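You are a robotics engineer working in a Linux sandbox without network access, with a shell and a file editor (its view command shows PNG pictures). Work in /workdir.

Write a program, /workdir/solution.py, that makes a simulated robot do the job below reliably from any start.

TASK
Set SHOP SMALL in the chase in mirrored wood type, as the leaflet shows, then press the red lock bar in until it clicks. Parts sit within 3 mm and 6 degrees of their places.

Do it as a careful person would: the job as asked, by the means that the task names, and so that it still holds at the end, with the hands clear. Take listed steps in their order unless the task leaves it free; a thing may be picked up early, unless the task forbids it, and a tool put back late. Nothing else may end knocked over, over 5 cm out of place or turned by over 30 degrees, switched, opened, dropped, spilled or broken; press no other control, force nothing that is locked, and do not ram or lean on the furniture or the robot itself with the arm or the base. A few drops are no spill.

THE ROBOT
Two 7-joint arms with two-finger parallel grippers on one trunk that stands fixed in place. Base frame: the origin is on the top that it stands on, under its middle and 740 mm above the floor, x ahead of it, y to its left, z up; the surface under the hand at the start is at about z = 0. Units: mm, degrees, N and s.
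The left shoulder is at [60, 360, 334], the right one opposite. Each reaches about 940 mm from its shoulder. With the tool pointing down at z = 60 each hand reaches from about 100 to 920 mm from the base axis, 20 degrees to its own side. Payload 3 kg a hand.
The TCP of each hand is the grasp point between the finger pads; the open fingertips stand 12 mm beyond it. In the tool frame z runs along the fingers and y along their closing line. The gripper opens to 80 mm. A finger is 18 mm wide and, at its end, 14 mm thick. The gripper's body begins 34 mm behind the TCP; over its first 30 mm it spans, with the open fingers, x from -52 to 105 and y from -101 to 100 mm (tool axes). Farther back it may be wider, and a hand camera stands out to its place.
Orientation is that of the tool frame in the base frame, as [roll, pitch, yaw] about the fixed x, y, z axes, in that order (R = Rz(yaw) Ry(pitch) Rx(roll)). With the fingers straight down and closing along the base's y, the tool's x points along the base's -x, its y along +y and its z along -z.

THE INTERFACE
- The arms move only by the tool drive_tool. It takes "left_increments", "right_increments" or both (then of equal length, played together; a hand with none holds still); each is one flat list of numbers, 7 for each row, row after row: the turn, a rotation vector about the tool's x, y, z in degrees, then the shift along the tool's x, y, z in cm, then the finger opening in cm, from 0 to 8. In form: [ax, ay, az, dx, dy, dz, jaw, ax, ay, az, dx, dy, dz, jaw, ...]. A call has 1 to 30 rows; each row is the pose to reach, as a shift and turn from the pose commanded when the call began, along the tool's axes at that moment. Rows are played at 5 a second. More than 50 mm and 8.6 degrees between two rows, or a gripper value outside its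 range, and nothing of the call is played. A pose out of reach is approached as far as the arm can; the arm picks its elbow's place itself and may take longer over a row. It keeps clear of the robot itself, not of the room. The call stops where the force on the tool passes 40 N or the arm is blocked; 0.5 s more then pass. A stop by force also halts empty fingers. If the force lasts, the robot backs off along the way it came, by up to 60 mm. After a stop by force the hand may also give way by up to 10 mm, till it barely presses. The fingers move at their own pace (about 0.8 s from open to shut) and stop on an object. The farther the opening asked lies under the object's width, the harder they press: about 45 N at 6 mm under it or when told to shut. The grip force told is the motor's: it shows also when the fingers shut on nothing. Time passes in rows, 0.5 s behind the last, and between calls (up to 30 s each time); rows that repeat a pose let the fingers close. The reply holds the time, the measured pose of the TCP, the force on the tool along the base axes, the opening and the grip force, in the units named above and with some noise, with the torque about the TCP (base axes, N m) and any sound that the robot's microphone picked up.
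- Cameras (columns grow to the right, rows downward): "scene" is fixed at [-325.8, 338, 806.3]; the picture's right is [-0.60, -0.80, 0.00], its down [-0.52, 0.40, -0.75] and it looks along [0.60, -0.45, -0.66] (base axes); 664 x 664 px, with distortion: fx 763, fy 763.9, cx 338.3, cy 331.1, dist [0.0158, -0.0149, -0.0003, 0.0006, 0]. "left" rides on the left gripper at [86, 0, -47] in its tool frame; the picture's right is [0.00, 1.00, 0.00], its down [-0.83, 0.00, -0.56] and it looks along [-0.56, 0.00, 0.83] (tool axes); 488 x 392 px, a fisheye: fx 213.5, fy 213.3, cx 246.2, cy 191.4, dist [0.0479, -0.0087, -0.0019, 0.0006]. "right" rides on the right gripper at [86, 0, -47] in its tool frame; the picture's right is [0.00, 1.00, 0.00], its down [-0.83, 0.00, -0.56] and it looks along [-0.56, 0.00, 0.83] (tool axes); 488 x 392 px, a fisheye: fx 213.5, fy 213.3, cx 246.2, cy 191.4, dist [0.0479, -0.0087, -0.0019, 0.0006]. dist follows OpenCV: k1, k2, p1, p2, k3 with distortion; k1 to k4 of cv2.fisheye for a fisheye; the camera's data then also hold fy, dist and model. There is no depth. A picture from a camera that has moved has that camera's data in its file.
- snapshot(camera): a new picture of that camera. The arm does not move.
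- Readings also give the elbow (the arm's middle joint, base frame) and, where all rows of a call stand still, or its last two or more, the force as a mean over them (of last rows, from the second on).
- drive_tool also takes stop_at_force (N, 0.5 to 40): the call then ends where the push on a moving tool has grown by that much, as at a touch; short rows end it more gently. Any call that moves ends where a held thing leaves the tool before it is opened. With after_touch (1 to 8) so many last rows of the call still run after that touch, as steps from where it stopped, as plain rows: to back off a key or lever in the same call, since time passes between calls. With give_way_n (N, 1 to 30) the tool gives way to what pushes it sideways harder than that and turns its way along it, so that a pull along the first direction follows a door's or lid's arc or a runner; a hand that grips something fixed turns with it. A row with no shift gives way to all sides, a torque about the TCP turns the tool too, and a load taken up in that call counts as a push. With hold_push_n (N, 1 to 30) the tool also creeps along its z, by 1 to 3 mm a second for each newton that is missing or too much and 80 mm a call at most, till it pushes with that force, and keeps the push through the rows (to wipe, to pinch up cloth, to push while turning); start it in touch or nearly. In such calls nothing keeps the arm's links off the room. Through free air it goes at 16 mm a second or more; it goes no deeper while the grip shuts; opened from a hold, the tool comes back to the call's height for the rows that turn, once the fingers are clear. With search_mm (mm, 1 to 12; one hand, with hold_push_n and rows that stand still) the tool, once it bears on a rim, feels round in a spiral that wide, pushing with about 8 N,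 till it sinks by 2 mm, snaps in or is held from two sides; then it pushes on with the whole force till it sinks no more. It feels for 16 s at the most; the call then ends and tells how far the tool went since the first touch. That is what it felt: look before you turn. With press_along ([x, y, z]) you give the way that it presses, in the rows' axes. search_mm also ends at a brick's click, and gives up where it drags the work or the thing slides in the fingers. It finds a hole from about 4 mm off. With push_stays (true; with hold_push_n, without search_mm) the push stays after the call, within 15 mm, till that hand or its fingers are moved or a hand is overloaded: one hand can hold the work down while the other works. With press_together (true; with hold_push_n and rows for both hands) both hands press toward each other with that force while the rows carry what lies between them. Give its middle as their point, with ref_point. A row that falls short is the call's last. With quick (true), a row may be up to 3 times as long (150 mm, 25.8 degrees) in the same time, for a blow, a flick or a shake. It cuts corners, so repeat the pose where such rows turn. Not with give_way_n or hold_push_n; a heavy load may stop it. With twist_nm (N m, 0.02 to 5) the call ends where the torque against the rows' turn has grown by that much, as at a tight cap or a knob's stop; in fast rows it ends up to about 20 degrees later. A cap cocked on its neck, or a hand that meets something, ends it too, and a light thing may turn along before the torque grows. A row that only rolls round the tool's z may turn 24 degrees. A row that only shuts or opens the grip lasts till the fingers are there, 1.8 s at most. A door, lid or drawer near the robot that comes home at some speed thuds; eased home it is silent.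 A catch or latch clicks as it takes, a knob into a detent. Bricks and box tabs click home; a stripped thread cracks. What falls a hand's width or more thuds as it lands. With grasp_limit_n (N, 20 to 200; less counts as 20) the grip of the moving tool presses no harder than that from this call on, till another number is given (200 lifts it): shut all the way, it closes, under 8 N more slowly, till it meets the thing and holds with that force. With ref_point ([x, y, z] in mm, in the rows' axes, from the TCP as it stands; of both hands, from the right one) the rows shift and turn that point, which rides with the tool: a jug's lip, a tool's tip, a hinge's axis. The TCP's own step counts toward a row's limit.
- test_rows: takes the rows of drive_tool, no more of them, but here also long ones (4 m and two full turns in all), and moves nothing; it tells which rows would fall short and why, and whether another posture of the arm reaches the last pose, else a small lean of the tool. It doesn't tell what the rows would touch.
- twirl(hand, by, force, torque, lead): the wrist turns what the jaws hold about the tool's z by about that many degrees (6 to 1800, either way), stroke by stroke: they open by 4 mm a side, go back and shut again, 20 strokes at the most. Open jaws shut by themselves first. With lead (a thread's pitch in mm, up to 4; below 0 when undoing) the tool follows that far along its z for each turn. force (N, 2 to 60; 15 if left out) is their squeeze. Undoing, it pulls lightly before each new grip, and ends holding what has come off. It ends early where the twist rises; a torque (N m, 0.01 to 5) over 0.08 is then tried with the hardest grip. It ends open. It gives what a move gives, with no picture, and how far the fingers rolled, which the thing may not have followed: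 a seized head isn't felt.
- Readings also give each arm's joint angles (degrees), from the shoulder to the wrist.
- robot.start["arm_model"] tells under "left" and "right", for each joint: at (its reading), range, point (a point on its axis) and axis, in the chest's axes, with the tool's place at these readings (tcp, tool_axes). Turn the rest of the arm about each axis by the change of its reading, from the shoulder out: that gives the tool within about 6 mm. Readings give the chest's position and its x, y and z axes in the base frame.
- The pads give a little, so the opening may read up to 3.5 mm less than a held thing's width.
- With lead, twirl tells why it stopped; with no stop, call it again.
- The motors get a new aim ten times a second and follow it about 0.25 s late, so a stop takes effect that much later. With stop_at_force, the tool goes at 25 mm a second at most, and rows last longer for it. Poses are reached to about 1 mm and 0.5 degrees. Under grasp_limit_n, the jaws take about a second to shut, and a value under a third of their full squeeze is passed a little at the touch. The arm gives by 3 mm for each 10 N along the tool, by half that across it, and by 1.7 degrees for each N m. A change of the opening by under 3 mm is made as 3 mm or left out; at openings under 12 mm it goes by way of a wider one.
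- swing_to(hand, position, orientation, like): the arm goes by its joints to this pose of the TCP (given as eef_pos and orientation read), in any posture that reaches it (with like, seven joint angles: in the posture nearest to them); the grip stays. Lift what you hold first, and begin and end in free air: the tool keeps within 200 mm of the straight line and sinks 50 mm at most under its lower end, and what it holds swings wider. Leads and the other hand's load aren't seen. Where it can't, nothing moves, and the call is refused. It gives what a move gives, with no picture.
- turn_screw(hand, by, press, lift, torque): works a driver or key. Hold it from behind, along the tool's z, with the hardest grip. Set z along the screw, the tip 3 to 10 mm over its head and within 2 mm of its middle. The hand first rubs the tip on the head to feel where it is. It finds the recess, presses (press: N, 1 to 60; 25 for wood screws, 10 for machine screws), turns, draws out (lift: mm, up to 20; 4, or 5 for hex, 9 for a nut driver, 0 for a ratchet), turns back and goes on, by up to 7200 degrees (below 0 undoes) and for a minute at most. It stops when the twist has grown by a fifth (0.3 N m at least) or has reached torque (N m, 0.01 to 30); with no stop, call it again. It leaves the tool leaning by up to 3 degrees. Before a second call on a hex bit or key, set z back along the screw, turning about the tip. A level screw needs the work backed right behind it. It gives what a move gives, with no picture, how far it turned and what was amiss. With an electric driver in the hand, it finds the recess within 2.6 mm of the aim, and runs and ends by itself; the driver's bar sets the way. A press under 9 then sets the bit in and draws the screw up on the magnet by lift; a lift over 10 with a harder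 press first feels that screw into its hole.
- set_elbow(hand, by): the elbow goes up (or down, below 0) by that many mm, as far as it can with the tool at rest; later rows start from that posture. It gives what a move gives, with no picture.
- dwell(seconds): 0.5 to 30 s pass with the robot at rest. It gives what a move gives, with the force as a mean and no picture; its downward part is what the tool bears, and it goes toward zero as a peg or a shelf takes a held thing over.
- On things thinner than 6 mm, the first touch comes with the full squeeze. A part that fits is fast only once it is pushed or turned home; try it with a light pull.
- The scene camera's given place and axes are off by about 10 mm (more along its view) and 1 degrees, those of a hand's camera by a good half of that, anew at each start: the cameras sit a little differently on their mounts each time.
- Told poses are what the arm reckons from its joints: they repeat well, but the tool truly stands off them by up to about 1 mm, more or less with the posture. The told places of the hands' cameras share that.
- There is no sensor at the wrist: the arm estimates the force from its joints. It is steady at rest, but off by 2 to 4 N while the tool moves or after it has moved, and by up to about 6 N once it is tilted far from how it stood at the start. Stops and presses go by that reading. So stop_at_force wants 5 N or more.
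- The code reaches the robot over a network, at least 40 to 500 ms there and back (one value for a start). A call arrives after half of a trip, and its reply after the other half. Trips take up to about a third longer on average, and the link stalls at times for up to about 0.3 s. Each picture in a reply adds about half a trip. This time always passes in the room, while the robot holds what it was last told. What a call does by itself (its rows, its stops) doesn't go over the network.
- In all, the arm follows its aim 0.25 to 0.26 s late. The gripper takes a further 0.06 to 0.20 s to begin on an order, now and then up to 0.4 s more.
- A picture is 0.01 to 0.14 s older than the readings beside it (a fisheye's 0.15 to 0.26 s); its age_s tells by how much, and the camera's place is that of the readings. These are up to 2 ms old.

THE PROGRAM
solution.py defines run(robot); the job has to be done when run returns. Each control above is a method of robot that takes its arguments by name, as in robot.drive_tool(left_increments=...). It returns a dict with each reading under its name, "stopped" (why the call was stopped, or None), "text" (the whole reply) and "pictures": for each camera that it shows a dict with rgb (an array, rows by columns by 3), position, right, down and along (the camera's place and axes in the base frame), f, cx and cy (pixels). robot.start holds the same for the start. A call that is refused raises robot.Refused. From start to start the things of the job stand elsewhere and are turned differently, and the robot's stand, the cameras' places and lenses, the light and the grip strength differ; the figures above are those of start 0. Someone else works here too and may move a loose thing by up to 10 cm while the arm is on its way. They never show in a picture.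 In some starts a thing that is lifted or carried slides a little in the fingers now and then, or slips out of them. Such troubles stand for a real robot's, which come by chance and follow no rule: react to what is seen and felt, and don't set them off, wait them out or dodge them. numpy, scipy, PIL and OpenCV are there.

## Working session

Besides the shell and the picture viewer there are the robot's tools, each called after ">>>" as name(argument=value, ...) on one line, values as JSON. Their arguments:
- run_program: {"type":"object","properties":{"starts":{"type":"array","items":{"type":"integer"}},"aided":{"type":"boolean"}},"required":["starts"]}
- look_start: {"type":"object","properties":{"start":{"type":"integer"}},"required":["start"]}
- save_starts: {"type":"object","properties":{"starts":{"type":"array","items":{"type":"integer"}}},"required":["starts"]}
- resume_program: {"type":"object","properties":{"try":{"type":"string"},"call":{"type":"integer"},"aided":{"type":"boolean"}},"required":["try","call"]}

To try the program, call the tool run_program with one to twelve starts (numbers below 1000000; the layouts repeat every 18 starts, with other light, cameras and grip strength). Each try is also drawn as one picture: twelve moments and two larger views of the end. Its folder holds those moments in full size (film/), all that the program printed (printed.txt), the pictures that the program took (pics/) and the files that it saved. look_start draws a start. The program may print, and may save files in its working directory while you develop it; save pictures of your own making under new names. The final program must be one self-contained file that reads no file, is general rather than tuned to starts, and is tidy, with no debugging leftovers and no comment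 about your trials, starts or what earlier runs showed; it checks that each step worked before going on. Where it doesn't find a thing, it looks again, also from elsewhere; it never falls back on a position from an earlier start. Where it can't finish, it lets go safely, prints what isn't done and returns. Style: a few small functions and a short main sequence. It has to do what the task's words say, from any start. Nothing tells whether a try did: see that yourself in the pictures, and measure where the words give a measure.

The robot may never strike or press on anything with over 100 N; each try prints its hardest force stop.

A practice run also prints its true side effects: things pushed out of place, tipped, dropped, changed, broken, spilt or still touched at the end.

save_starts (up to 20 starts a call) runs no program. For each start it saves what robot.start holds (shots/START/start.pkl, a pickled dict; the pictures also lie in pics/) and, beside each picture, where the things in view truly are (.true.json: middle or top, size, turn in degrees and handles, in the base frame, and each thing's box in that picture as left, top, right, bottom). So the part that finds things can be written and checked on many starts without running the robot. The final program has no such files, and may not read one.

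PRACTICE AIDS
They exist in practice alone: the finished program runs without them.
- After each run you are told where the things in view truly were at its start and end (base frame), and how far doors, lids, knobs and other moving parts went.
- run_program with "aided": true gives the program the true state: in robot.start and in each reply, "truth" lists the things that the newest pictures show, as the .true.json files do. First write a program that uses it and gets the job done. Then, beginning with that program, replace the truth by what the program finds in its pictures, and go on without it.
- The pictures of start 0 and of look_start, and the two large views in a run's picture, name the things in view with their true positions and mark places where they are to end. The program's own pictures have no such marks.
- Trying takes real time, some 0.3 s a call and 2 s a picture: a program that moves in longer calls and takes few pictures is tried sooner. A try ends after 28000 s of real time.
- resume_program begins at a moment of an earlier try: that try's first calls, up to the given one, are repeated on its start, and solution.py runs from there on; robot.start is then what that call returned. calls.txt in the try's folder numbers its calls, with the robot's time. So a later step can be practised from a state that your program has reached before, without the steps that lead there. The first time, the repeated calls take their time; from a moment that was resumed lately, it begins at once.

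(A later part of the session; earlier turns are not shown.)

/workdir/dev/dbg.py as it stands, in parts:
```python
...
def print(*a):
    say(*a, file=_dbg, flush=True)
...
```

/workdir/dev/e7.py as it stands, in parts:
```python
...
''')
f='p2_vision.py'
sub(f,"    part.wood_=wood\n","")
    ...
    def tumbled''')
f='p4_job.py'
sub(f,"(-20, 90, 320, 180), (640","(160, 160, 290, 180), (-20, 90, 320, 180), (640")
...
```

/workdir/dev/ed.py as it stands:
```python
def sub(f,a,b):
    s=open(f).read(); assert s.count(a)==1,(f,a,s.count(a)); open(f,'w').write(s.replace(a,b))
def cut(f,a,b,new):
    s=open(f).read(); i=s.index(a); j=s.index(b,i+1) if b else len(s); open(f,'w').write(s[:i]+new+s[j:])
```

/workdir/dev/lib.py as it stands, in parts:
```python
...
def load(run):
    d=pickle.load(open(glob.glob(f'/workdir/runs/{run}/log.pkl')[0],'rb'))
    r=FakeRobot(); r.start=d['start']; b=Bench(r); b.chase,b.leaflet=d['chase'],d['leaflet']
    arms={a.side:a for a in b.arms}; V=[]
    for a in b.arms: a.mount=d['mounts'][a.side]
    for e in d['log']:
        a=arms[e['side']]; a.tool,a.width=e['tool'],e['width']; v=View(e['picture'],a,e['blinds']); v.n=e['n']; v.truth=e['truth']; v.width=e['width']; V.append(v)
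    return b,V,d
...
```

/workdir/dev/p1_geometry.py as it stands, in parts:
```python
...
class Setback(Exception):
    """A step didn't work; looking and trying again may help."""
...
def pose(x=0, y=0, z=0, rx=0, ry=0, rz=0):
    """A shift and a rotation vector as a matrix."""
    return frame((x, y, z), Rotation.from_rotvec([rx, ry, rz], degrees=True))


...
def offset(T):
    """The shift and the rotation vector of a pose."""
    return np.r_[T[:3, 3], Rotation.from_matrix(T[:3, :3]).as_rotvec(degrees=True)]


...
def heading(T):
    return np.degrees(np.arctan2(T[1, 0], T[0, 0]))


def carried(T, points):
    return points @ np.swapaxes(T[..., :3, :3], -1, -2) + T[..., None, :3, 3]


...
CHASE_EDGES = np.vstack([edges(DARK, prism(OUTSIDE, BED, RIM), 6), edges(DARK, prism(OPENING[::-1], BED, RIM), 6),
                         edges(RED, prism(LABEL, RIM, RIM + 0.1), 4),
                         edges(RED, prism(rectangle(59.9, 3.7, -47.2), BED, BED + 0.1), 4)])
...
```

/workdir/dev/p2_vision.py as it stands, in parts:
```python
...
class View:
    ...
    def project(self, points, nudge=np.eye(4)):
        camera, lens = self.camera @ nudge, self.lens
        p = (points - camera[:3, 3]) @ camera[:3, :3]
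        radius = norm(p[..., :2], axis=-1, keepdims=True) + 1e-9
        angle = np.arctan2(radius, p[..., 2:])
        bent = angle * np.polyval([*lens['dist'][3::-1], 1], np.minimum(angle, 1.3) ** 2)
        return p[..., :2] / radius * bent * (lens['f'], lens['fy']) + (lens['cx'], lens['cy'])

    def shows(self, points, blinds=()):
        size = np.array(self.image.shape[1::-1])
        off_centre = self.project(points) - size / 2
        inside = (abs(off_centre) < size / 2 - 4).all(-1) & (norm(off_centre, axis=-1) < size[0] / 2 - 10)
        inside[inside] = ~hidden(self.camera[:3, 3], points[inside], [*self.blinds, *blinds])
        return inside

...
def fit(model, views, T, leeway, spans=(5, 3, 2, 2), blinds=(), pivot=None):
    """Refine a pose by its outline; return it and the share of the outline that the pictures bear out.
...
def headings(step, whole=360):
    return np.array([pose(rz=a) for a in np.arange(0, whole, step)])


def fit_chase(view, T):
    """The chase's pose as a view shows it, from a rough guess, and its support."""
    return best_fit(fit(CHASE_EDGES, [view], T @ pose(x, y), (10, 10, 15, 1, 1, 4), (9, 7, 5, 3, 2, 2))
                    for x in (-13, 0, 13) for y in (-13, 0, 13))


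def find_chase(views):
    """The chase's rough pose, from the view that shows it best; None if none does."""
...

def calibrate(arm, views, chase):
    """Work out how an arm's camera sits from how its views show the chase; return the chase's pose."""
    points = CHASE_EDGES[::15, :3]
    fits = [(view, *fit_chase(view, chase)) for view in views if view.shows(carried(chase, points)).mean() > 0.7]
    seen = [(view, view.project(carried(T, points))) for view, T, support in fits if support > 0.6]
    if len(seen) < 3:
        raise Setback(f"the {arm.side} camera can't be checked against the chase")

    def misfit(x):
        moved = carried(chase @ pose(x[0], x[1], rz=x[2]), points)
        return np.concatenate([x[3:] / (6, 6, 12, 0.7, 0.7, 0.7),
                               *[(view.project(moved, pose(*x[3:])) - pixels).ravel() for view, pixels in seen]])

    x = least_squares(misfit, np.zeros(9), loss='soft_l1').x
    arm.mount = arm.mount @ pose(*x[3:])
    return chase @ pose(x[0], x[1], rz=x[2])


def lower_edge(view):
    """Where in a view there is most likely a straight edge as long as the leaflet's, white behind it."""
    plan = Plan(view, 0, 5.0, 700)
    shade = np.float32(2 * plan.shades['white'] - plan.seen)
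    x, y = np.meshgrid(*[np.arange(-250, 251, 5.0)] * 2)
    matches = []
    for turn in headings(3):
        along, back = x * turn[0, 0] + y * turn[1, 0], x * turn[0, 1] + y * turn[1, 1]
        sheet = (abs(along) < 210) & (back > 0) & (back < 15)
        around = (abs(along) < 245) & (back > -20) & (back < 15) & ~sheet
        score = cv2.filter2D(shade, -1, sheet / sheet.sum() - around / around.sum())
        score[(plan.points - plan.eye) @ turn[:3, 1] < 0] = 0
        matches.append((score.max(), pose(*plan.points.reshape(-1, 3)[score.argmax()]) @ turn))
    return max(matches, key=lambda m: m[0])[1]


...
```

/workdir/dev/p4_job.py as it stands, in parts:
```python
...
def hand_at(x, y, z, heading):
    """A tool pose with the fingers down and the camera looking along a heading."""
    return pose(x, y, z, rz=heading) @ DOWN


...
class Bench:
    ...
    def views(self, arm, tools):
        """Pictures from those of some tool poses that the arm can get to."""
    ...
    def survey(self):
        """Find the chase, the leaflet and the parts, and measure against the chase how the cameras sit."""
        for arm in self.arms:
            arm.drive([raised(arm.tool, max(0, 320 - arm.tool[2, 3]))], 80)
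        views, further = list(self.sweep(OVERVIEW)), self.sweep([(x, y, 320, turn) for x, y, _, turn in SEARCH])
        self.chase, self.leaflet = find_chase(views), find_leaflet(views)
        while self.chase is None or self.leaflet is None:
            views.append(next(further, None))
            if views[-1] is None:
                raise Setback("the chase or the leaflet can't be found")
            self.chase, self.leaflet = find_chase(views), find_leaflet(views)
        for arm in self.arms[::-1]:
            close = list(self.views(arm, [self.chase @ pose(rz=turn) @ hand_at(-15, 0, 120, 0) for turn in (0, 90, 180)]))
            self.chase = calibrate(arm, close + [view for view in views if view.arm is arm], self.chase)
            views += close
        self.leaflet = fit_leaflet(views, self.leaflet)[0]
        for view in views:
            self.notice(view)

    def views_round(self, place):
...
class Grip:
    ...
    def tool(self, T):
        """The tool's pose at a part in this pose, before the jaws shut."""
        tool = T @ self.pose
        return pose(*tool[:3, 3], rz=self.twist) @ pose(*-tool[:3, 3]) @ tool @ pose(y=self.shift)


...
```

```bash
cd /workdir/runs; for s in 7 11; do echo == $s; grep -v "^    \|^held\|^set.*True\|^  File\|pushed" 029_start$s/dbg.txt | cut -c1-200| tail -n +2 | tail -48; done
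```

```text
== 7
#50 take S(490.6,10.8,11.5 y18.9 r183 s0.96) left -1.5 lean 0 0 0 SET w42
   #56 t=112 swing_to stopped (left hand): the held thing left the tool; the commanded pose is now the measured  None
SETBACK the left arm didn't arrive: stopped (left hand): the held thing left the tool; the commanded pose is now the measured one 56
#70 search S [423.2 -47.9 100. ] 4 views from 11 S(430.4,-38.0,24.9 y116.6 r0 s0.91) rest 0 true [([431.0, -38.0, 25.0], 117.0, 22)]
#73 take S(430.4,-38.0,24.9 y116.6 r0 s0.91) left -0.4 lean 16 0 0 LAY 0>0 [ 319.8 -209.9    0. ] w24
#87 take S(318.4,-210.8,11.5 y135.3 r211 s0.89) left -1.8 lean 0 0 0 SET w42
#109 take H(278.3,339.8,11.5 y112.8 r171 s0.99) left 3.0 lean 0 0 0 SET w42
#134 take O(460.1,220.1,11.5 y76.1 r199 s0.92) left -0.8 lean 0 0 0 LAY 0>0 [ 319.8 -209.9    0. ] w26
#148 take O(319.6,-211.0,11.5 y-0.6 r179 s0.97) left -1.8 lean 0 0 0 SET w42
#173 take P(149.2,80.8,11.5 y155.3 r297 s0.73) right 0.5 lean 7 0 0 LAY 0>0 [259.4 180.    0. ] w42
   #179 t=362 swing_to stopped (right hand): the held thing left the tool; the commanded pose is now the measured None
SETBACK the right arm didn't arrive: stopped (right hand): the held thing left the tool; the commanded pose is now the measured one 179
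#192 search P [269.7 178.9  99.9] 4 views from 29 P(264.7,176.0,11.5 y-173.8 r300 s0.79) rest 0 true [([265.0, 175.0, 12.0], -172.0, 0)]
#197 take P(261.1,175.9,11.5 y-173.3 r257 s0.85) right -1.7 lean 0 0 0 SET w42
set H [ 2.9 -2.  -1.1] 0.95 False
#227 search H [416.2 -27.4  17.5] 4 views from 36 H(415.8,-27.7,16.2 y87.8 r0 s0.82) rest 0 true [([416.0, -28.0, 18.0], 90.0, 0)]
#245 search block [ 461.7 -343.9    9. ] 4 views from 41 block(474.2,-341.6,9.0 y51.9 r300 s0.76) rest 0 true [([474.0, -342.0, 9.0], -126.0, 0)]
#249 take block(472.8,-341.8,9.0 y51.5 r312 s0.72) right -1.8 lean 0 0 0 SET w42
set O [-3.   1.1 -1.2] 0.86 False
#278 search O [416.2  -0.4  17.5] 4 views from 48 O(415.9,-0.2,16.1 y-92.7 r0 s0.75) rest 0 true [([416.0, -1.0, 18.0], -90.0, 0)]
#282 take strip(420.6,-235.2,9.0 y71.9 r256 s0.88) right -1.7 lean 0 0 0 SET w10
set S [-2.  -0.7 -0.6] 0.19 False
#311 search S [416.3 -53.4  17.5] 4 views from 55 S(416.1,-53.5,16.2 y87.6 r0 s0.84) rest 0 true [([416.0, -54.0, 18.0], 90.0, 0)]
set strip [ 1.5  5.8 -2.9] 0.31 False
#327 take S(420.8,320.3,11.5 y105.6 r243 s0.88) right -1.4 lean 0 0 0 SET w42
#351 take M(583.5,315.8,11.5 y52.0 r242 s0.81) left -1.1 lean 0 0 0 SET w42
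#375 take A(184.8,262.4,11.5 y132.7 r281 s0.78) right 0.8 lean 15 0 0 LAY 0>0 [199.5 120.    0. ] w42
#390 take A(199.3,124.9,11.5 y90.3 r322 s0.67) right -1.4 lean 0 0 0 SET w42
set S [-0.5  1.3  0.1] 0.26 False
#420 search S [346.1 -53.5  17.5] 4 views from 72 S(346.4,-53.5,16.1 y87.7 r0 s0.82) rest 0 true [([347.0, -54.0, 18.0], 90.0, 0), ([416.0, -54.0, 18.0], 90.0, 0)]
set A [-2.8  2.2 -0.3] 0.74 False
#424 take L(342.8,232.4,11.5 y7.0 r251 s0.86) right -1.7 lean 0 0 0 SET w42
set M [ 2.1 -2.2 -1.3] 0.88 False
#453 search M [346.  -24.   17.5] 4 views from 79 M(345.2,-24.0,16.4 y-92.1 r0 s0.81) rest 0 true [([346.0, -24.0, 18.0], -90.0, 0)]
set A [-2.   2.4 -1.7] 0.78 False
set L [-1.6  2.5 -2.8] 0.60 False
#459 take L(529.2,373.5,11.5 y-2.3 r176 s0.98) left -1.8 lean 0 0 0 SET w42
#504 take bar(206.5,-94.3,10.0 y95.1 r219 s0.92) left 4.1 lean 0 0 0 LAY 3>3 [ 301.9 -269.9   10. ] w50
#518 take bar(320.6,-269.9,10.1 y90.2 r288 s0.93) left 3.1 lean 22 0 0 LAY 3>0 [291.2 238.3   1.7] w50
#538 take bar(289.7,238.3,18.1 y-137.1 r222 s0.94) right -1.8 lean 1 0 0 SET w12
pressed 15 2.3520050587398345 [False, False]
   #559 t=1105 drive_tool stopped in row 13 (right hand): the force on the tool changed by as much as was asked; the snap
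pressed 28 1.252005058739833 [False, True]
set block [ 1.  -4.1  0.1] 0.79 False
Traceback (most recent call last):
<run_path>.Setback: the bar is locked, but not seen in their places are: block

== 11
#172 take O(312.0,-35.7,11.5 y132.9 r243 s0.84) right -0.5 lean 0 0 0 LAY 0>0 [ 500.5 -433.     0. ] w26
#187 take O(499.8,-432.8,11.5 y44.9 r252 s0.82) right -0.8 lean 0 0 0 SET w42
   #192 t=368 swing_to stopped (right hand): the held thing left the tool; the commanded pose is now the measured None
SETBACK the right arm didn't arrive: stopped (right hand): the held thing left the tool; the commanded pose is now the measured one 192
#207 search O [ 466.2 -304.7  100.3] 4 views from 29 O(481.4,-352.5,11.5 y-107.5 r300 s0.99) rest 0 true [([481.0, -353.0, 12.0], -108.0, 0)]
#211 take O(480.8,-352.4,11.5 y-107.6 r180 s1.00) right -0.8 lean 0 0 0 SET w42
#231 take P(166.5,158.1,11.5 y63.5 r187 s0.97) right -0.4 lean 0 0 0 LAY 0>0 [ 500.5 -433.     0. ] w22
#249 take P(501.3,-432.6,11.5 y0.8 r211 s0.92) right -0.7 lean 0 0 0 SET w42
   #253 t=483 drive_tool stopped in row 4 (right hand): the held thing left the tool; the commanded pose is now the None
SETBACK the P slipped out 253
#270 search P [ 501.1 -433.2  100. ] 4 views from 39 P(499.1,-432.9,11.5 y0.7 r300 s0.97) rest 0 true [([499.0, -433.0, 12.0], 0.0, 0)]
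#275 take P(499.4,-433.1,11.5 y0.7 r187 s0.98) right -0.6 lean 0 0 0 SET w42
#301 take block(428.8,-173.5,9.0 y8.8 r183 s0.98) left -0.5 lean 0 0 0 SET w42
#326 take strip(243.8,-332.1,9.0 y137.1 r157 s0.97) right 3.3 lean 30 0 0 LAY 0>0 [ 521.9 -411.9    0. ] w10
#341 take strip(522.8,-412.7,9.0 y134.8 r198 s0.95) right 5.8 lean 0 0 0 SET w10
#384 take S(110.1,-209.2,11.5 y52.8 r231 s0.94) left 1.3 lean 15 0 0 LAY 0>0 [ 416.1 -347.7    0. ] w42
#400 take S(416.4,-347.1,11.5 y89.8 r182 s0.98) left -1.0 lean 0 0 0 SET w42
SETBACK the S met something on its way in 413
#434 search S [ 416.4 -346.6  100.1] 4 views from 60 S(416.7,-345.6,11.5 y89.8 r300 s0.92) rest 0 true [([417.0, -345.0, 12.0], -90.0, 0), ([333.0, -168.0, 18.0], -45.0, 0)]
#438 take S(417.4,-345.4,11.5 y89.4 r215 s0.90) left 0.1 lean 0 0 0 SET w42
#459 take M(24.2,-96.1,11.6 y35.5 r264 s0.92) left 3.2 lean 23 -15 0 LAY 0>0 [ 416.1 -347.7    0. ] w35
#484 take M(418.5,-348.9,11.5 y134.7 r226 s0.87) left -0.5 lean 0 0 0 SET w42
#504 take A(132.1,15.3,11.6 y-7.2 r311 s0.77) left 1.1 lean 8 0 0 LAY 0>0 [184.4 -28.4   0. ] w42
#517 take A(184.7,-28.7,11.5 y-44.9 r260 s0.78) left -1.8 lean 0 0 0 SET w42
#536 take L(117.5,-73.0,11.5 y141.8 r203 s1.00) left 0.5 lean 15 0 0 LAY 0>0 [184.4 -28.4   0. ] w42
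#549 take L(186.0,-29.9,11.5 y135.6 r171 s1.00) left -1.4 lean 0 0 0 SET w42
   #585 REFUSED swing_to it found no way there; nothing moved
   #588 REFUSED swing_to it found no way there; nothing moved
#598 search L [ 21.9 190.7  11.5] 4 views from 86 L(20.1,190.6,11.5 y-129.9 r300 s0.98) rest 0 true [([20.0, 191.0, 12.0], -130.0, 0)]
   #607 REFUSED swing_to it found no way there; nothing moved
   #610 REFUSED swing_to it found no way there; nothing moved
#620 search L [ 20.1 190.6  11.5] 4 views from 90 L(20.1,190.6,11.5 y-129.7 r300 s0.96) rest 0 true [([20.0, 191.0, 12.0], -130.0, 0)]
   #629 REFUSED swing_to it found no way there; nothing moved
   #632 REFUSED swing_to it found no way there; nothing moved
#642 search L [ 20.1 190.6  11.5] 4 views from 94 L(20.1,190.8,11.5 y-129.7 r300 s0.96) rest 0 true [([20.0, 191.0, 12.0], -130.0, 0)]
   #651 REFUSED swing_to it found no way there; nothing moved
   #654 REFUSED swing_to it found no way there; nothing moved
#664 search L [ 20.1 190.8  11.5] 4 views from 98 L(19.9,190.9,11.5 y-129.3 r300 s0.98) rest 0 true [([20.0, 191.0, 12.0], -130.0, 0)]
   #670 REFUSED swing_to it found no way there; nothing moved
   #673 REFUSED swing_to it found no way there; nothing moved
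   #676 REFUSED swing_to it found no way there; nothing moved
#686 search L [ 19.9 190.9  11.5] 4 views from 102 L(20.0,190.9,11.5 y-129.7 r300 s0.94) rest 0 true [([20.0, 191.0, 12.0], -130.0, 0)]
   #695 REFUSED swing_to it found no way there; nothing moved
   #698 REFUSED swing_to it found no way there; nothing moved
#708 search L [ 20.  190.9  11.5] 4 views from 106 L(20.2,190.6,11.5 y-129.9 r300 s0.95) rest 0 true [([20.0, 191.0, 12.0], -130.0, 0)]
Traceback (most recent call last):
<run_path>.Setback: there is no way to grip the L
```

```bash
cd /workdir/runs; for s in 10 15 2 14 1 3 13; do echo == $s; grep "search\|SETBACK\|False$\|REFUSED\|LAY [1-5]\|LAY 0>[1-5]" 029_start$s/dbg.txt | cut -c1-190; done
```

```text
== 10
#186 search strip [ 390.8 -276.1    9. ] 4 views from 28 strip(439.8,-352.6,9.0 y-41.6 r300 s0.89) rest 0 true [([440.0, -352.0, 9.0], 139.0, 0)]
   #321 REFUSED swing_to it found no way there; nothing moved
   #327 REFUSED swing_to it found no way there; nothing moved
#400 take bar(278.2,23.5,11.9 y89.9 r262 s0.89) right 3.0 lean 13 0 0 LAY 3>0 [ 321.3 -268.7    1.7] w50
== 15
   #263 REFUSED swing_to it found no way there; nothing moved
#279 search S [ 73.5 241.1  11.5] 3 views from 41 None true [([132.0, 275.0, 12.0], 37.0, 0)]
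   #372 REFUSED swing_to it found no way there; nothing moved
#373 search S [100 315] 0 views from 66 None true []
   #384 REFUSED swing_to it found no way there; nothing moved
#387 search S [100 105] 4 views from 66 S(131.5,273.8,11.5 y36.0 r300 s0.83) rest 0 true [([132.0, 275.0, 12.0], 37.0, 0)]
#565 take bar(150.6,-481.9,10.7 y7.9 r155 s0.98) right 4.3 lean 43 0 0 LAY 3>0 [364.3 209.9   1.7] w50
== 2
SETBACK the right arm didn't arrive: stopped (right hand): the held thing left the tool; the commanded pose is now the measured one 143
#157 search P [239.   29.3 100.3] 4 views from 22 P(240.8,19.1,11.5 y145.9 r300 s0.81) rest 0 true [([241.0, 19.0, 12.0], 145.0, 0)]
SETBACK the left arm didn't arrive: stopped (left hand): the held thing left the tool; the commanded pose is now the measured one 189
#203 search block [ 477.9 -197.4   99.5] 4 views from 30 block(491.0,-204.7,9.0 y-8.9 r300 s0.91) rest 0 true [([491.0, -205.0, 9.0], 171.0, 0)]
#397 take bar(185.2,-165.8,10.1 y-13.8 r162 s1.00) left 5.0 lean 0 0 0 LAY 3>3 [277.4 153.1  10. ] w50
#412 take bar(288.6,139.8,10.1 y44.9 r277 s0.99) left 3.4 lean 23 0 0 LAY 3>0 [410.  107.7   1.7] w50
== 14
SETBACK the right arm didn't arrive: stopped (right hand): the held thing left the tool; the commanded pose is now the measured one 355
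#368 search L [391.4 221.4  99.5] 4 views from 52 L(394.4,232.1,11.5 y-74.6 r300 s1.00) rest 0 true [([394.0, 232.0, 12.0], -74.0, 0)]
SETBACK the right arm didn't arrive: stopped (right hand): the held thing left the tool; the commanded pose is now the measured one 379
#395 search L [394.9 231.3  99.9] 4 views from 57 L(325.6,103.8,10.0 y-87.7 r0 s0.85) rest 2 true [([326.0, 104.0, 10.0], 97.0, 90)]
#400 take L(325.6,103.8,10.0 y-87.7 r0 s0.85) right 2.5 lean 45 0 0 LAY 2>0 [300.3 185.1   3.7] w42
#463 take bar(233.0,-305.2,10.3 y10.2 r359 s0.99) left 5.6 lean 15 0 0 LAY 3>3 [330.6 327.4  10. ] w15
#483 take bar(330.6,308.0,10.7 y0.6 r351 s0.77) right 2.8 lean 20 0 0 LAY 3>0 [242.8 159.5   1.7] w50
== 1
#246 search S [595.8 149.4  11.5] 4 views from 34 S(591.3,212.8,11.5 y122.4 r300 s0.91) rest 0 true [([593.0, 212.0, 12.0], -57.0, 0)]
#388 take bar(180.1,-153.2,10.1 y46.7 r306 s0.89) left 3.5 lean 23 0 0 LAY 3>0 [320.7 169.    1.7] w50
== 3
   #219 REFUSED swing_to it found no way there; nothing moved
#359 take bar(166.4,-191.0,10.2 y-50.6 r168 s1.00) left 4.6 lean 8 0 0 LAY 3>3 [ 366.6 -240.8   10. ] w50
#374 take bar(347.9,-240.8,10.1 y-90.5 r286 s0.96) left 3.0 lean 22 0 0 LAY 3>0 [322.9 239.3   1.7] w50
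SETBACK the left arm didn't arrive: stopped (left hand): the held thing left the tool; the commanded pose is now the measured one 379
#393 search bar [ 402.1 -149.3   98.4] 4 views from 52 bar(425.1,-190.6,10.0 y87.1 r0 s1.00) rest 3 true [([426.0, -189.0, 9.0], -93.0, 100)]
#396 take bar(425.1,-190.6,10.0 y87.1 r0 s1.00) left 3.9 lean 0 0 0 LAY 3>3 [ 270.6 -240.6   10. ] w50
#410 take bar(289.5,-240.4,10.1 y89.6 r274 s1.00) left 3.1 lean 22 0 0 LAY 3>0 [322.2 237.6   1.7] w50
== 13
SETBACK the right arm didn't arrive: stopped (right hand): the held thing left the tool; the commanded pose is now the measured one 130
#143 search P [300.7  32.4 100.6] 4 views from 21 P(283.3,50.8,11.5 y-116.3 r300 s0.97) rest 0 true [([284.0, 50.0, 12.0], -117.0, 0)]
SETBACK the left arm didn't arrive: stopped (left hand): the held thing left the tool; the commanded pose is now the measured one 197
#212 search strip [ 393.9 -259.1   99.7] 4 views from 32 strip(395.4,-262.3,9.0 y131.8 r300 s0.87) rest 0 true [([395.0, -262.0, 9.0], 132.0, 0)]
SETBACK the left arm didn't arrive: stopped (left hand): the held thing left the tool; the commanded pose is now the measured one 253
#268 search S [406.6  12.9 100.4] 4 views from 42 S(426.0,63.8,11.5 y87.7 r300 s0.97) rest 0 true [([366.0, -154.0, 18.0], 90.0, 0), ([425.0, 64.0, 12.0], -92.0, 0)]
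#426 take bar(229.3,-347.6,10.3 y5.2 r127 s1.00) left 6.4 lean 22 0 0 LAY 3>3 [344.6 242.5  10. ] w15
#447 take bar(329.2,230.5,10.5 y-44.1 r387 s0.83) right 2.9 lean 21 0 0 LAY 3>0 [213.  112.2   1.7] w50
```

```bash
cd /workdir/dev; cat t_cal.py | head -30; cat > t_a.py <<'E'
exec(open('lib.py').read())
for run in sys.argv[1:]:
    b,V,d=load(run)
    print(run,{k:offset(m).round(2) for k,m in d['mounts'].items()}, b.chase[:3,3], heading(b.chase))
    for i,v in enumerate(V[:11]):
        sh=v.shows(carried(b.chase,CHASE_EDGES[::15,:3])).mean()
        T,s=fit_chase(v,b.chase)
        print('  ',i,v.arm.side,v.tool[:3,3],'%.0f'%heading(v.tool),'shown %.2f sup %.2f'%(sh,s),offset(inv(b.chase)@T), 'f',v.lens['f'],v.lens['cx'],v.lens['cy'],v.lens.get('age_s'))
E
python t_a.py 029_start7 028_start7 029_start12
```

```text
exec(open('/workdir/dev/lib.py').read())
for run in ('019_start1','019_start2','019_start3','019_start4','019_start5','019_start6','008_start11'):
    b,V,d=load(run); true=b.chase
    for a in b.arms: a.mount=np.eye(4)
    t=time.time(); over=V[:4]; R=find_chase(over); out=[run,'rough',offset(inv(true)@R)[[0,1,5]]]
    for a in b.arms[::-1]:
        close=[v for v in V[4:10] if v.arm is a and abs(v.tool[2,3]-120)<2]
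        if not close: continue
        own=[v for v in over if v.arm is a]
        out+=['|',np.array([fit_chase(v,R)[1] for v in close+own])*100]
        T=calibrate(a,close+own,R); out+=[offset(inv(true)@T)[[0,1,5]],offset(a.mount),offset(inv(d['mounts'][a.side])@a.mount)]
    print(*out,'%.1f'%(time.time()-t))
029_start7 {'left': array([-7.3, -3. , 10.3,  0. ,  0.8,  0.2]), 'right': array([  3.9, -10.6,  -7.5,  -1.1,  -0.8,   2.6])} [379.6   0.1   0. ] -89.94431890449931
   0 left [419.7 250.5 310.3] 180 shown 1.00 sup 0.98 [ 0.2 -0.1 -0.3  0.1 -0.2 -0.1] f 213.5 246.2 191.4 0.222
   1 left [399.6 219.6 309.6] 0 shown 1.00 sup 0.87 [-0.9  0.6  1.1 -0.  -0.1  0.1] f 213.5 246.2 191.4 0.197
   2 right [ 419.5 -250.3  310.3] -180 shown 1.00 sup 0.89 [-1.7 16.6 -2.4  1.2  0.4 -2. ] f 213.5 246.2 191.4 0.168
   3 right [ 399.4 -220.4  309.8] -0 shown 1.00 sup 0.85 [ 0.1  0.4 -1.3 -1.7  0.  -2.3] f 213.5 246.2 191.4 0.18
   4 right [363.6  17.9 119.7] 90 shown 1.00 sup 0.96 [ 1.4 -0.1 -1.  -0.1 -2.1 -2.2] f 213.5 246.2 191.4 0.184
   5 right [348.8   3.1 120. ] -180 shown 1.00 sup 0.98 [ 0.5  1.  -0.7  1.9  0.1 -2.2] f 213.5 246.2 191.4 0.19
   6 right [363.9 -12.1 120.3] -90 shown 1.00 sup 0.92 [-1.1 -0.  -1.1 -0.3  2.1 -2.2] f 213.5 246.2 191.4 0.186
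   7 left [380.2  15.  120.4] 88 shown 1.00 sup 0.95 [ 0.1  0.1 -0.1 -0.4 -0.3 -0. ] f 213.5 246.2 191.4 0.195
   8 left [364.6   0.8 120.2] 178 shown 1.00 sup 0.99 [ 0.   0.1 -0.3 -0.  -0.   0. ] f 213.5 246.2 191.4 0.218
   9 left [379.4 -15.2 120.3] -92 shown 1.00 sup 0.96 [ 0.  -0.   0.1 -0.1  0.3 -0. ] f 213.5 246.2 191.4 0.22
   10 left [491.2  10.5  63.7] -161 shown 0.32 sup 1.00 [-0.3 -0.3 -0.4  0.  -0.2 -0. ] f 213.5 246.2 191.4 0.223
028_start7 {'left': array([-7.4, -2.7, 10.4,  0.1,  0.8,  0.2]), 'right': array([  3.7, -10.5,  -7.4,  -1.1,  -0.7,   2.4])} [379.7   0.1   0. ] -89.99543748808244
   0 left [419.9 250.  309.8] 180 shown 1.00 sup 0.98 [ 0.2 -0.1 -0.1  0.1 -0.2 -0. ] f 213.5 246.2 191.4 0.202
   1 left [400.5 220.1 310. ] 0 shown 1.00 sup 0.91 [-0.4  0.3  0.6 -0.  -0.2  0.1] f 213.5 246.2 191.4 0.197
   2 right [ 419.8 -250.6  310.2] 180 shown 1.00 sup 0.91 [-1.8 16.2 -2.4  1.3  0.3 -1.8] f 213.5 246.2 191.4 0.168
   3 right [ 399.3 -220.3  310.1] -0 shown 1.00 sup 0.90 [-0.1 -0.2 -1.7 -1.7 -0.  -2.1] f 213.5 246.2 191.4 0.17
   4 right [363.4  18.1 119.8] 90 shown 1.00 sup 0.96 [ 1.6 -0.4 -0.9 -0.2 -2.1 -2. ] f 213.5 246.2 191.4 0.179
   5 right [348.7   3.2 120.2] -180 shown 1.00 sup 0.98 [ 0.5  0.7 -0.8  1.9  0.  -1.9] f 213.5 246.2 191.4 0.188
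   6 right [363.2 -11.7 119.9] -90 shown 1.00 sup 0.94 [-0.9 -0.4 -1.5 -0.4  2.  -1.9] f 213.5 246.2 191.4 0.177
   7 left [380.   14.8 119.9] 88 shown 1.00 sup 0.97 [ 0.1  0.2 -0.  -0.4 -0.2 -0.1] f 213.5 246.2 191.4 0.195
   8 left [364.1  -0.3 119.7] 178 shown 1.00 sup 0.98 [ 0.  -0.2 -0.1 -0.1  0.   0. ] f 213.5 246.2 191.4 0.221
   9 left [379.7 -15.4 119.6] -92 shown 1.00 sup 0.95 [-0.2  0.  -0.1 -0.1  0.2 -0. ] f 213.5 246.2 191.4 0.21
   10 left [491.   10.3  63.5] -161 shown 0.32 sup 1.00 [-0.4 -0.1 -0.3  0.  -0.1  0. ] f 213.5 246.2 191.4 0.223
029_start12 {'left': array([ 7.5, -4.8, -0.8, -0.2,  0.2,  0.3]), 'right': array([ 2.8, -1. , 11.6, -0.1, -0.3, -0.3])} [379.4  -1.    0. ] -90.38807428214385
   0 left [419.8 249.7 309.7] 180 shown 1.00 sup 0.87 [-1.  -0.  -0.3  0.3 -0.3  0. ] f 213.5 246.2 191.4 0.163
   1 left [400.4 220.1 310. ] 0 shown 1.00 sup 0.83 [-0.9  0.3 -0.7  0.2 -0.3  0.2] f 213.5 246.2 191.4 0.182
   2 right [ 419.7 -250.2  310. ] -180 shown 1.00 sup 0.94 [0.  0.6 0.3 0.2 0.1 0.4] f 213.5 246.2 191.4 0.206
   3 right [ 399.2 -220.9  309.7] 0 shown 1.00 sup 0.85 [-1.   0.4 -1.6 -0.1  0.2  0.1] f 213.5 246.2 191.4 0.182
   4 right [374.   13.6 120.2] 90 shown 1.00 sup 0.94 [-0.6  0.6 -0.1 -0.3 -0.3  0.2] f 213.5 246.2 191.4 0.206
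   5 right [358.9  -1.7 119.7] 180 shown 1.00 sup 0.97 [-0.6  0.5  0.4  0.1 -0.   0.3] f 213.5 246.2 191.4 0.184
   6 right [374.3 -16.8 119.9] -90 shown 1.00 sup 0.96 [-0.8  0.6  0.  -0.1  0.3  0.3] f 213.5 246.2 191.4 0.198
   7 left [379.9  14.4 120.1] 90 shown 1.00 sup 0.95 [ 0.2  0.2  0.4 -0.3 -0.3 -0. ] f 213.5 246.2 191.4 0.164
   8 left [365.3  -0.1 120.1] 180 shown 1.00 sup 0.97 [ 0.1 -0.2  0.2  0.1 -0.1 -0. ] f 213.5 246.2 191.4 0.178
   9 left [379.8 -15.6 119.9] -90 shown 1.00 sup 0.95 [ 0.2  0.   0.5  0.1  0.2 -0. ] f 213.5 246.2 191.4 0.166
   10 left [502.8 -44.1  63.3] -177 shown 0.29 sup 1.00 [-0.8 -0.5 -0.2  0.4  0.   0.2] f 213.5 246.2 191.4 0.165
```

```bash
cd /workdir/dev; cat > /tmp/e.py <<'E'
exec(open('ed.py').read())
cut('p2_vision.py',"def calibrate(arm","def lower_edge",'''def calibrate(arm, fits, chase):
    """Work out how an arm's camera sits from the chase's poses as its views show them; return the chase's true pose."""
    points = CHASE_EDGES[::15, :3]
    seen = [(view, view.project(carried(T, points))) for view, T, support in fits
            if support > 0.6 and view.shows(carried(T, points)).mean() > 0.7]

    def misfits(x):
        moved, nudge = carried(chase @ pose(x[0], x[1], rz=x[2]), points), inv(arm.mount) @ pose(*x[3:])
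        return np.array([(view.project(moved, nudge) - pixels).ravel() for view, pixels in seen])

    while len(seen) > 1:
        x = least_squares(lambda x: np.r_[x[3:] / (6, 6, 12, 0.7, 0.7, 0.7), misfits(x).ravel()], np.zeros(9), loss='soft_l1').x
        errors = misfits(x).std(axis=1)
        if errors.max() < 1.5:
            arm.mount = pose(*x[3:])
            return chase @ pose(x[0], x[1], rz=x[2])
        del seen[errors.argmax()]
    raise Setback(f"the {arm.side} camera can't be checked against the chase")


''')
sub('p4_job.py',"""            self.chase = calibrate(arm, close + [view for view in views if view.arm is arm], self.chase)
            views += close
""","""            views += close
            self.chase = calibrate(arm, [(view, *fit_chase(view, self.chase)) for view in close], self.chase)
            self.chase = calibrate(arm, [(view, *fit(CHASE_EDGES, [view], self.chase, (5, 5, 5, 1, 1, 2), (5, 4, 3, 2, 2)))
                                         for view in views if view.arm is arm], self.chase)
""")
E
python /tmp/e.py; cat > t_cal.py <<'E'
exec(open('/workdir/dev/lib.py').read())
np.set_printoptions(precision=2)
def narrow(v,T): return fit(CHASE_EDGES,[v],T,(5,5,5,1,1,2),(5,4,3,2,2))
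for run in sys.argv[1:]:
    b,V,d=load(run); old=b.chase
    for a in b.arms: a.mount=np.eye(4)
    over=[v for v in V[:10] if v.tool[2,3]>200]; R=find_chase(over)
    if R is None: print(run,'no rough'); continue
    true=pose(round((old[0,3]-30)/50)*50+30,round(old[1,3]/50)*50,rz=-90) if abs(heading(old)+90)<5 else old
    out=[run]
    for a in b.arms[::-1]:
        close=[v for v in V[4:12] if v.arm is a and abs(v.tool[2,3]-120)<2][:3]
        own=[v for v in over if v.arm is a]
        R=calibrate(a,[(v,*fit_chase(v,R)) for v in close],R); out+=['|',len(close),offset(inv(true)@R)[[0,1,5]]]
        R=calibrate(a,[(v,*narrow(v,R)) for v in close+own],R)
        P=CHASE_EDGES[::15,:3]
        out+=[offset(inv(true)@R)[[0,1,5]],'res %.2f'%max((v.project(carried(narrow(v,R)[0],P))-v.project(carried(R,P))).std() for v in close+own)]
    print(*out,flush=True)
E
ls ../runs | grep -v "^00\|^01" | tr '\n' ' '; (python t_cal.py $(cd ../runs; ls -d 029_*) > /tmp/c1 2>&1 &  python t_cal.py $(cd ../runs; ls -d 028_start{4,5,6,8,16,7,11} 027_*) > /tmp/c2 2>&1; wait); cat /tmp/c1 /tmp/c2
```

```text
020_start10 020_start11 020_start12 020_start13 020_start14 020_start15 020_start16 020_start17 020_start2 020_start7 020_start8 020_start9 021_start1 021_start2 021_start4 021_start5 022_start4 023_start4 024_start10 024_start11 024_start12 024_start13 024_start14 024_start15 024_start16 024_start2 024_start6 024_start7 024_start8 024_start9 025_start10 026_start0 027_start1 027_start13 027_start17 027_start7 027_start8 027_start9 028_start10 028_start11 028_start12 028_start14 028_start15 028_start16 028_start2 028_start4 028_start5 028_start6 028_start7 028_start8 029_start0 029_start1 029_start10 029_start11 029_start12 029_start13 029_start14 029_start15 029_start2 029_start3 029_start7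 029_start9 029_start0 | 2 [ 0.47  0.22 -0.4 ] [0.38 0.22 0.02] res 0.09 | 3 [-0.11  0.32  0.1 ] [-0.14  0.32 -0.06] res 0.18
029_start1 | 3 [-0.11 -0.16  0.38] [-0.09 -0.11 -0.19] res 0.23 | 3 [-0.82 -0.77 -0.39] [-0.83 -0.75  0.06] res 0.39
029_start10 | 3 [0.3  0.2  0.07] [ 0.41  0.17 -0.  ] res 0.27 | 3 [0.63 0.14 0.19] [ 0.67  0.16 -0.14] res 0.17
029_start11 | 3 [-0.56  0.88  0.55] [-0.56  0.89  0.63] res 0.42 | 3 [ 0.01 -0.02 -0.43] [ 0.   -0.    0.01] res 0.89
029_start12 | 3 [ 0.38  0.05 -0.14] [ 0.44  0.05 -0.11] res 0.24 | 3 [ 1.21 -0.58 -0.13] [ 1.05 -0.59 -0.38] res 0.38
029_start13 | 2 [-0.48 -0.43  0.47] [-0.53 -0.39  0.05] res 0.14 | 3 [0.22 0.13 0.28] [ 0.22  0.15 -0.08] res 0.15
029_start14 | 3 [ 0.58 -0.02 -0.61] [ 0.57 -0.04 -0.25] res 0.19 | 2 [ 0.72 -0.38  0.43] [ 0.76 -0.36 -0.12] res 0.30
029_start15 | 3 [0.35 0.   0.02] [ 0.32 -0.02 -0.06] res 0.27 | 3 [-0.05  0.03 -0.25] [-0.03  0.02 -0.3 ] res 0.78
029_start2 | 3 [-0.85 -0.57  0.37] [-0.35 -0.47 -0.09] res 0.52 | 3 [-0.16 -0.3  -0.01] [-0.22 -0.31 -0.09] res 0.17
029_start3 | 3 [-0.03 -0.16 -0.06] [-0.01 -0.14 -0.03] res 0.19 | 3 [ 0.95 -0.48 -0.51] [ 0.88 -0.48 -0.21] res 0.16
029_start7 | 3 [-0.71 -0.32  0.47] [-0.4  -0.38 -0.13] res 0.14 | 3 [-0.12 -0.39 -0.37] [-0.14 -0.38  0.06] res 0.17
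029_start9 | 3 [ 1.04 -0.2  -0.53] [ 1.08 -0.16 -0.11] res 0.26 | 3 [ 0.19  0.59 -0.59] [0.22 0.6  0.03] res 0.21
027_start1 | 3 [-0.13 -0.3   0.38] [-0.09 -0.26 -0.13] res 0.19 | 3 [-0.6  -0.76 -0.47] [-0.63 -0.76  0.05] res 0.31
027_start13 | 2 [-0.35 -0.42  0.47] [-0.44 -0.4   0.02] res 0.14 | 3 [0.16 0.25 0.28] [ 0.16  0.27 -0.05] res 0.21
027_start17 | 3 [-0.3  -0.11  0.1 ] [-0.34 -0.12 -0.11] res 0.11 | 3 [0.51 0.47 0.02] [ 0.45  0.47 -0.1 ] res 0.18
027_start7 | 3 [-0.43 -0.45  0.48] [-0.29 -0.47 -0.09] res 0.16 | 3 [-0.2  -0.31 -0.42] [-0.21 -0.3   0.04] res 0.19
027_start8 | 2 [ 0.14 -0.52 -0.01] [ 0.19 -0.52 -0.06] res 0.11 | 3 [0.43 0.09 0.74] [ 0.48  0.12 -0.  ] res 0.22
027_start9 | 3 [ 1.18 -0.33 -0.56] [ 1.2  -0.29 -0.13] res 0.20 | 3 [ 0.14  0.71 -0.54] [0.17 0.71 0.01] res 0.17
028_start11 | 3 [-0.54  0.61  0.49] [-0.54  0.62  0.64] res 0.35 | 3 [ 0.01 -0.02 -0.52] [ 0.01 -0.    0.01] res 0.89
028_start16 | 3 [ 0.46  0.08 -0.13] [ 0.54  0.05 -0.04] res 0.27 | 3 [ 0.2  -0.63  0.08] [ 0.21 -0.62  0.07] res 0.21
028_start4 | 3 [ 0.35 -0.55  0.2 ] [ 0.29 -0.54 -0.16] res 0.16 | 3 [0.4  0.37 0.18] [ 0.4   0.38 -0.05] res 0.19
028_start5 | 3 [ 0.18 -0.06 -0.92] [ 0.07 -0.04 -0.19] res 0.12 | 3 [ 0.01 -0.19  0.06] [ 0.   -0.17 -0.08] res 0.14
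028_start6 | 3 [0.07 0.14 0.29] [ 0.11  0.14 -0.02] res 0.14 | 3 [-0.31 -0.1  -0.52] [-0.3  -0.1  -0.04] res 0.08
028_start7 | 3 [-0.46 -0.59  0.49] [-0.26 -0.65  0.06] res 0.16 | 3 [-0.14 -0.33 -0.4 ] [-0.14 -0.32  0.01] res 0.17
028_start8 | 2 [ 0.1  -0.53 -0.02] [ 0.14 -0.54 -0.17] res 0.09 | 3 [0.36 0.3  0.73] [0.44 0.32 0.02] res 0.19
```

```bash
cd /workdir/dev; cat > /tmp/e.py <<'E'
exec(open('ed.py').read())
sub('p2_vision.py',"    while len(seen) > 1:","    while seen:")
sub('p4_job.py',"""            close = list(self.views(arm, [self.chase @ pose(rz=turn) @ hand_at(-15, 0, 120, 0) for turn in (0, 90, 180)]))
""","""            close = list(itertools.islice(self.views(arm, self.chase @ headings(90) @ hand_at(-15, 0, 120, 0)), 3))
""")
E
python /tmp/e.py; cat t_calls.py; python t_calls.py 029_start11 562 592; cat t_why.py | head -40
```

```text
import pickle,sys,glob
d=pickle.load(open(f'/workdir/runs/{sys.argv[1]}/log.pkl','rb'))
for n,k,kw,r in d['calls']:
    if int(sys.argv[2])<=n<=int(sys.argv[3]):
        s=kw.get('hand') or ('left' if 'left_increments' in kw else 'right')
        print(n,k[:5],s[0],r['t'],r[s+'_eef_pos'],r[s+'_orientation'],'w',r[s+'_grip_width'],'F',r[s+'_contact_force'],(r.get('stopped') or '')[:100],r.get('heard') or '')
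562 drive l 1023.8 [220.6, -156.3, 30.6] [-179.8, -3.0, 135.0] w 41.0 F [-2.9, 0.4, 3.1] stopped in row 3 (left hand): the force on the tool changed by as much as was asked; the commanded p 
563 drive l 1025.4 [221.1, -157.1, 30.7] [-179.8, -3.0, 135.0] w 46.1 F [-2.1, -0.6, 2.5]  
564 drive l 1026.7 [221.3, -156.8, 70.5] [-179.8, -2.9, 135.0] w 46.1 F [-0.5, 0.2, 0.7]  
565 drive l 1028.7 [221.5, -156.8, 70.5] [-179.9, -2.9, 135.0] w 79.9 F [-0.6, 0.2, 0.7]  
567 drive l 1039.5 [221.5, -156.8, 70.5] [-179.9, -2.9, 135.0] w 79.9 F [-0.7, 0.2, 0.7]  
569 drive l 1056.2 [221.5, -156.8, 70.5] [-179.9, -2.9, 135.0] w 79.9 F [-0.6, 0.2, 0.7]  
571 drive l 1067.4 [221.5, -156.8, 70.5] [-179.9, -2.9, 135.0] w 79.9 F [-0.6, 0.2, 0.7]  
573 drive l 1083.3 [221.5, -156.8, 70.5] [-179.9, -2.9, 135.0] w 79.9 F [-0.6, 0.1, 0.7]  
575 swing l 1096.3 [195.7, -30.2, 290.2] [179.3, -0.9, 136.0] w 79.9 F [-0.3, -1.7, 1.7]  
576 swing l 1098.3 [140.2, 145.4, 349.9] [-179.9, 0.0, 136.9] w 79.9 F [-1.5, -0.6, 3.0]  
577 swing l 1100.7 [63.3, 131.1, 349.4] [179.8, -0.1, -172.4] w 79.9 F [0.4, 1.2, 3.1]  
578 swing l 1102.7 [-118.3, 190.2, 269.7] [-179.9, 0.1, -179.9] w 79.9 F [0.9, -0.8, 3.0]  
579 drive l 1103.7 [-118.1, 190.2, 269.7] [-180.0, 0.0, -179.9] w 79.9 F [0.8, -0.8, 3.0]  
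581 swing l 1108.8 [73.2, 133.4, 378.4] [157.3, 38.0, 128.8] w 79.9 F [-0.5, 0.4, 1.0]  
582 swing l 1110.5 [152.6, 60.7, 428.0] [109.8, 16.5, 78.9] w 79.9 F [0.6, -0.4, 1.0]  
583 swing l 1112.2 [173.4, -1.9, 367.7] [110.2, -34.3, 45.3] w 79.9 F [-0.3, -1.5, 2.7]  
584 swing l 1114.0 [162.0, 45.2, 232.9] [174.3, -46.1, -39.9] w 79.9 F [-1.8, -0.5, 1.8]  
585 swing l 1115.6 [138.9, 212.9, 162.2] [-176.5, -3.3, -89.8] w 79.9 F [-0.2, -0.3, 1.2]  
586 drive l 1117.7 [21.9, 191.6, 120.6] [-180.0, 0.0, -90.2] w 79.9 F [-0.9, 0.0, 2.5]  
587 drive l 1118.6 [22.0, 191.4, 120.6] [179.8, 0.0, -90.3] w 79.9 F [-1.0, 0.1, 2.5]  
589 drive l 1121.3 [21.8, 190.7, 119.8] [-179.8, 0.2, -134.9] w 79.9 F [-0.9, -0.1, 1.1]  
590 drive l 1122.3 [21.7, 190.6, 119.7] [-179.9, 0.1, -134.9] w 79.9 F [-1.0, -0.2, 1.0]  
592 swing l 1124.4 [80.6, 112.7, 176.5] [-165.1, -14.3, -109.6] w 79.9 F [-1.9, -0.1, 1.6]  
__name__='x'; exec(open('/workdir/dev/t_mock.py').read()); print=builtins.print
b=layout(11); a=b.arms[1]; tall=b.tall(a)
P=hand_points(80)
for shape in ([0,-65,0,165,0,80,0],[0,-85,0,165,0,100,0],[0,-50,0,168,0,20,0],[0,-65,0,168,0,20,0],[0,-30,0,168,0,0,0],[0,-10,0,168,0,-20,0]):
  print(shape,a.chain(np.array([shape],float))[0][0,:3,3])
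  for q1 in range(90,141,10):
    J=np.array([[q1,*shape[1:6],r] for r in range(-180,116,45)],float); print(q1,a.clearance(J,P,tall,[slab(32)]).round().astype(int),end=' ')
  print()
```

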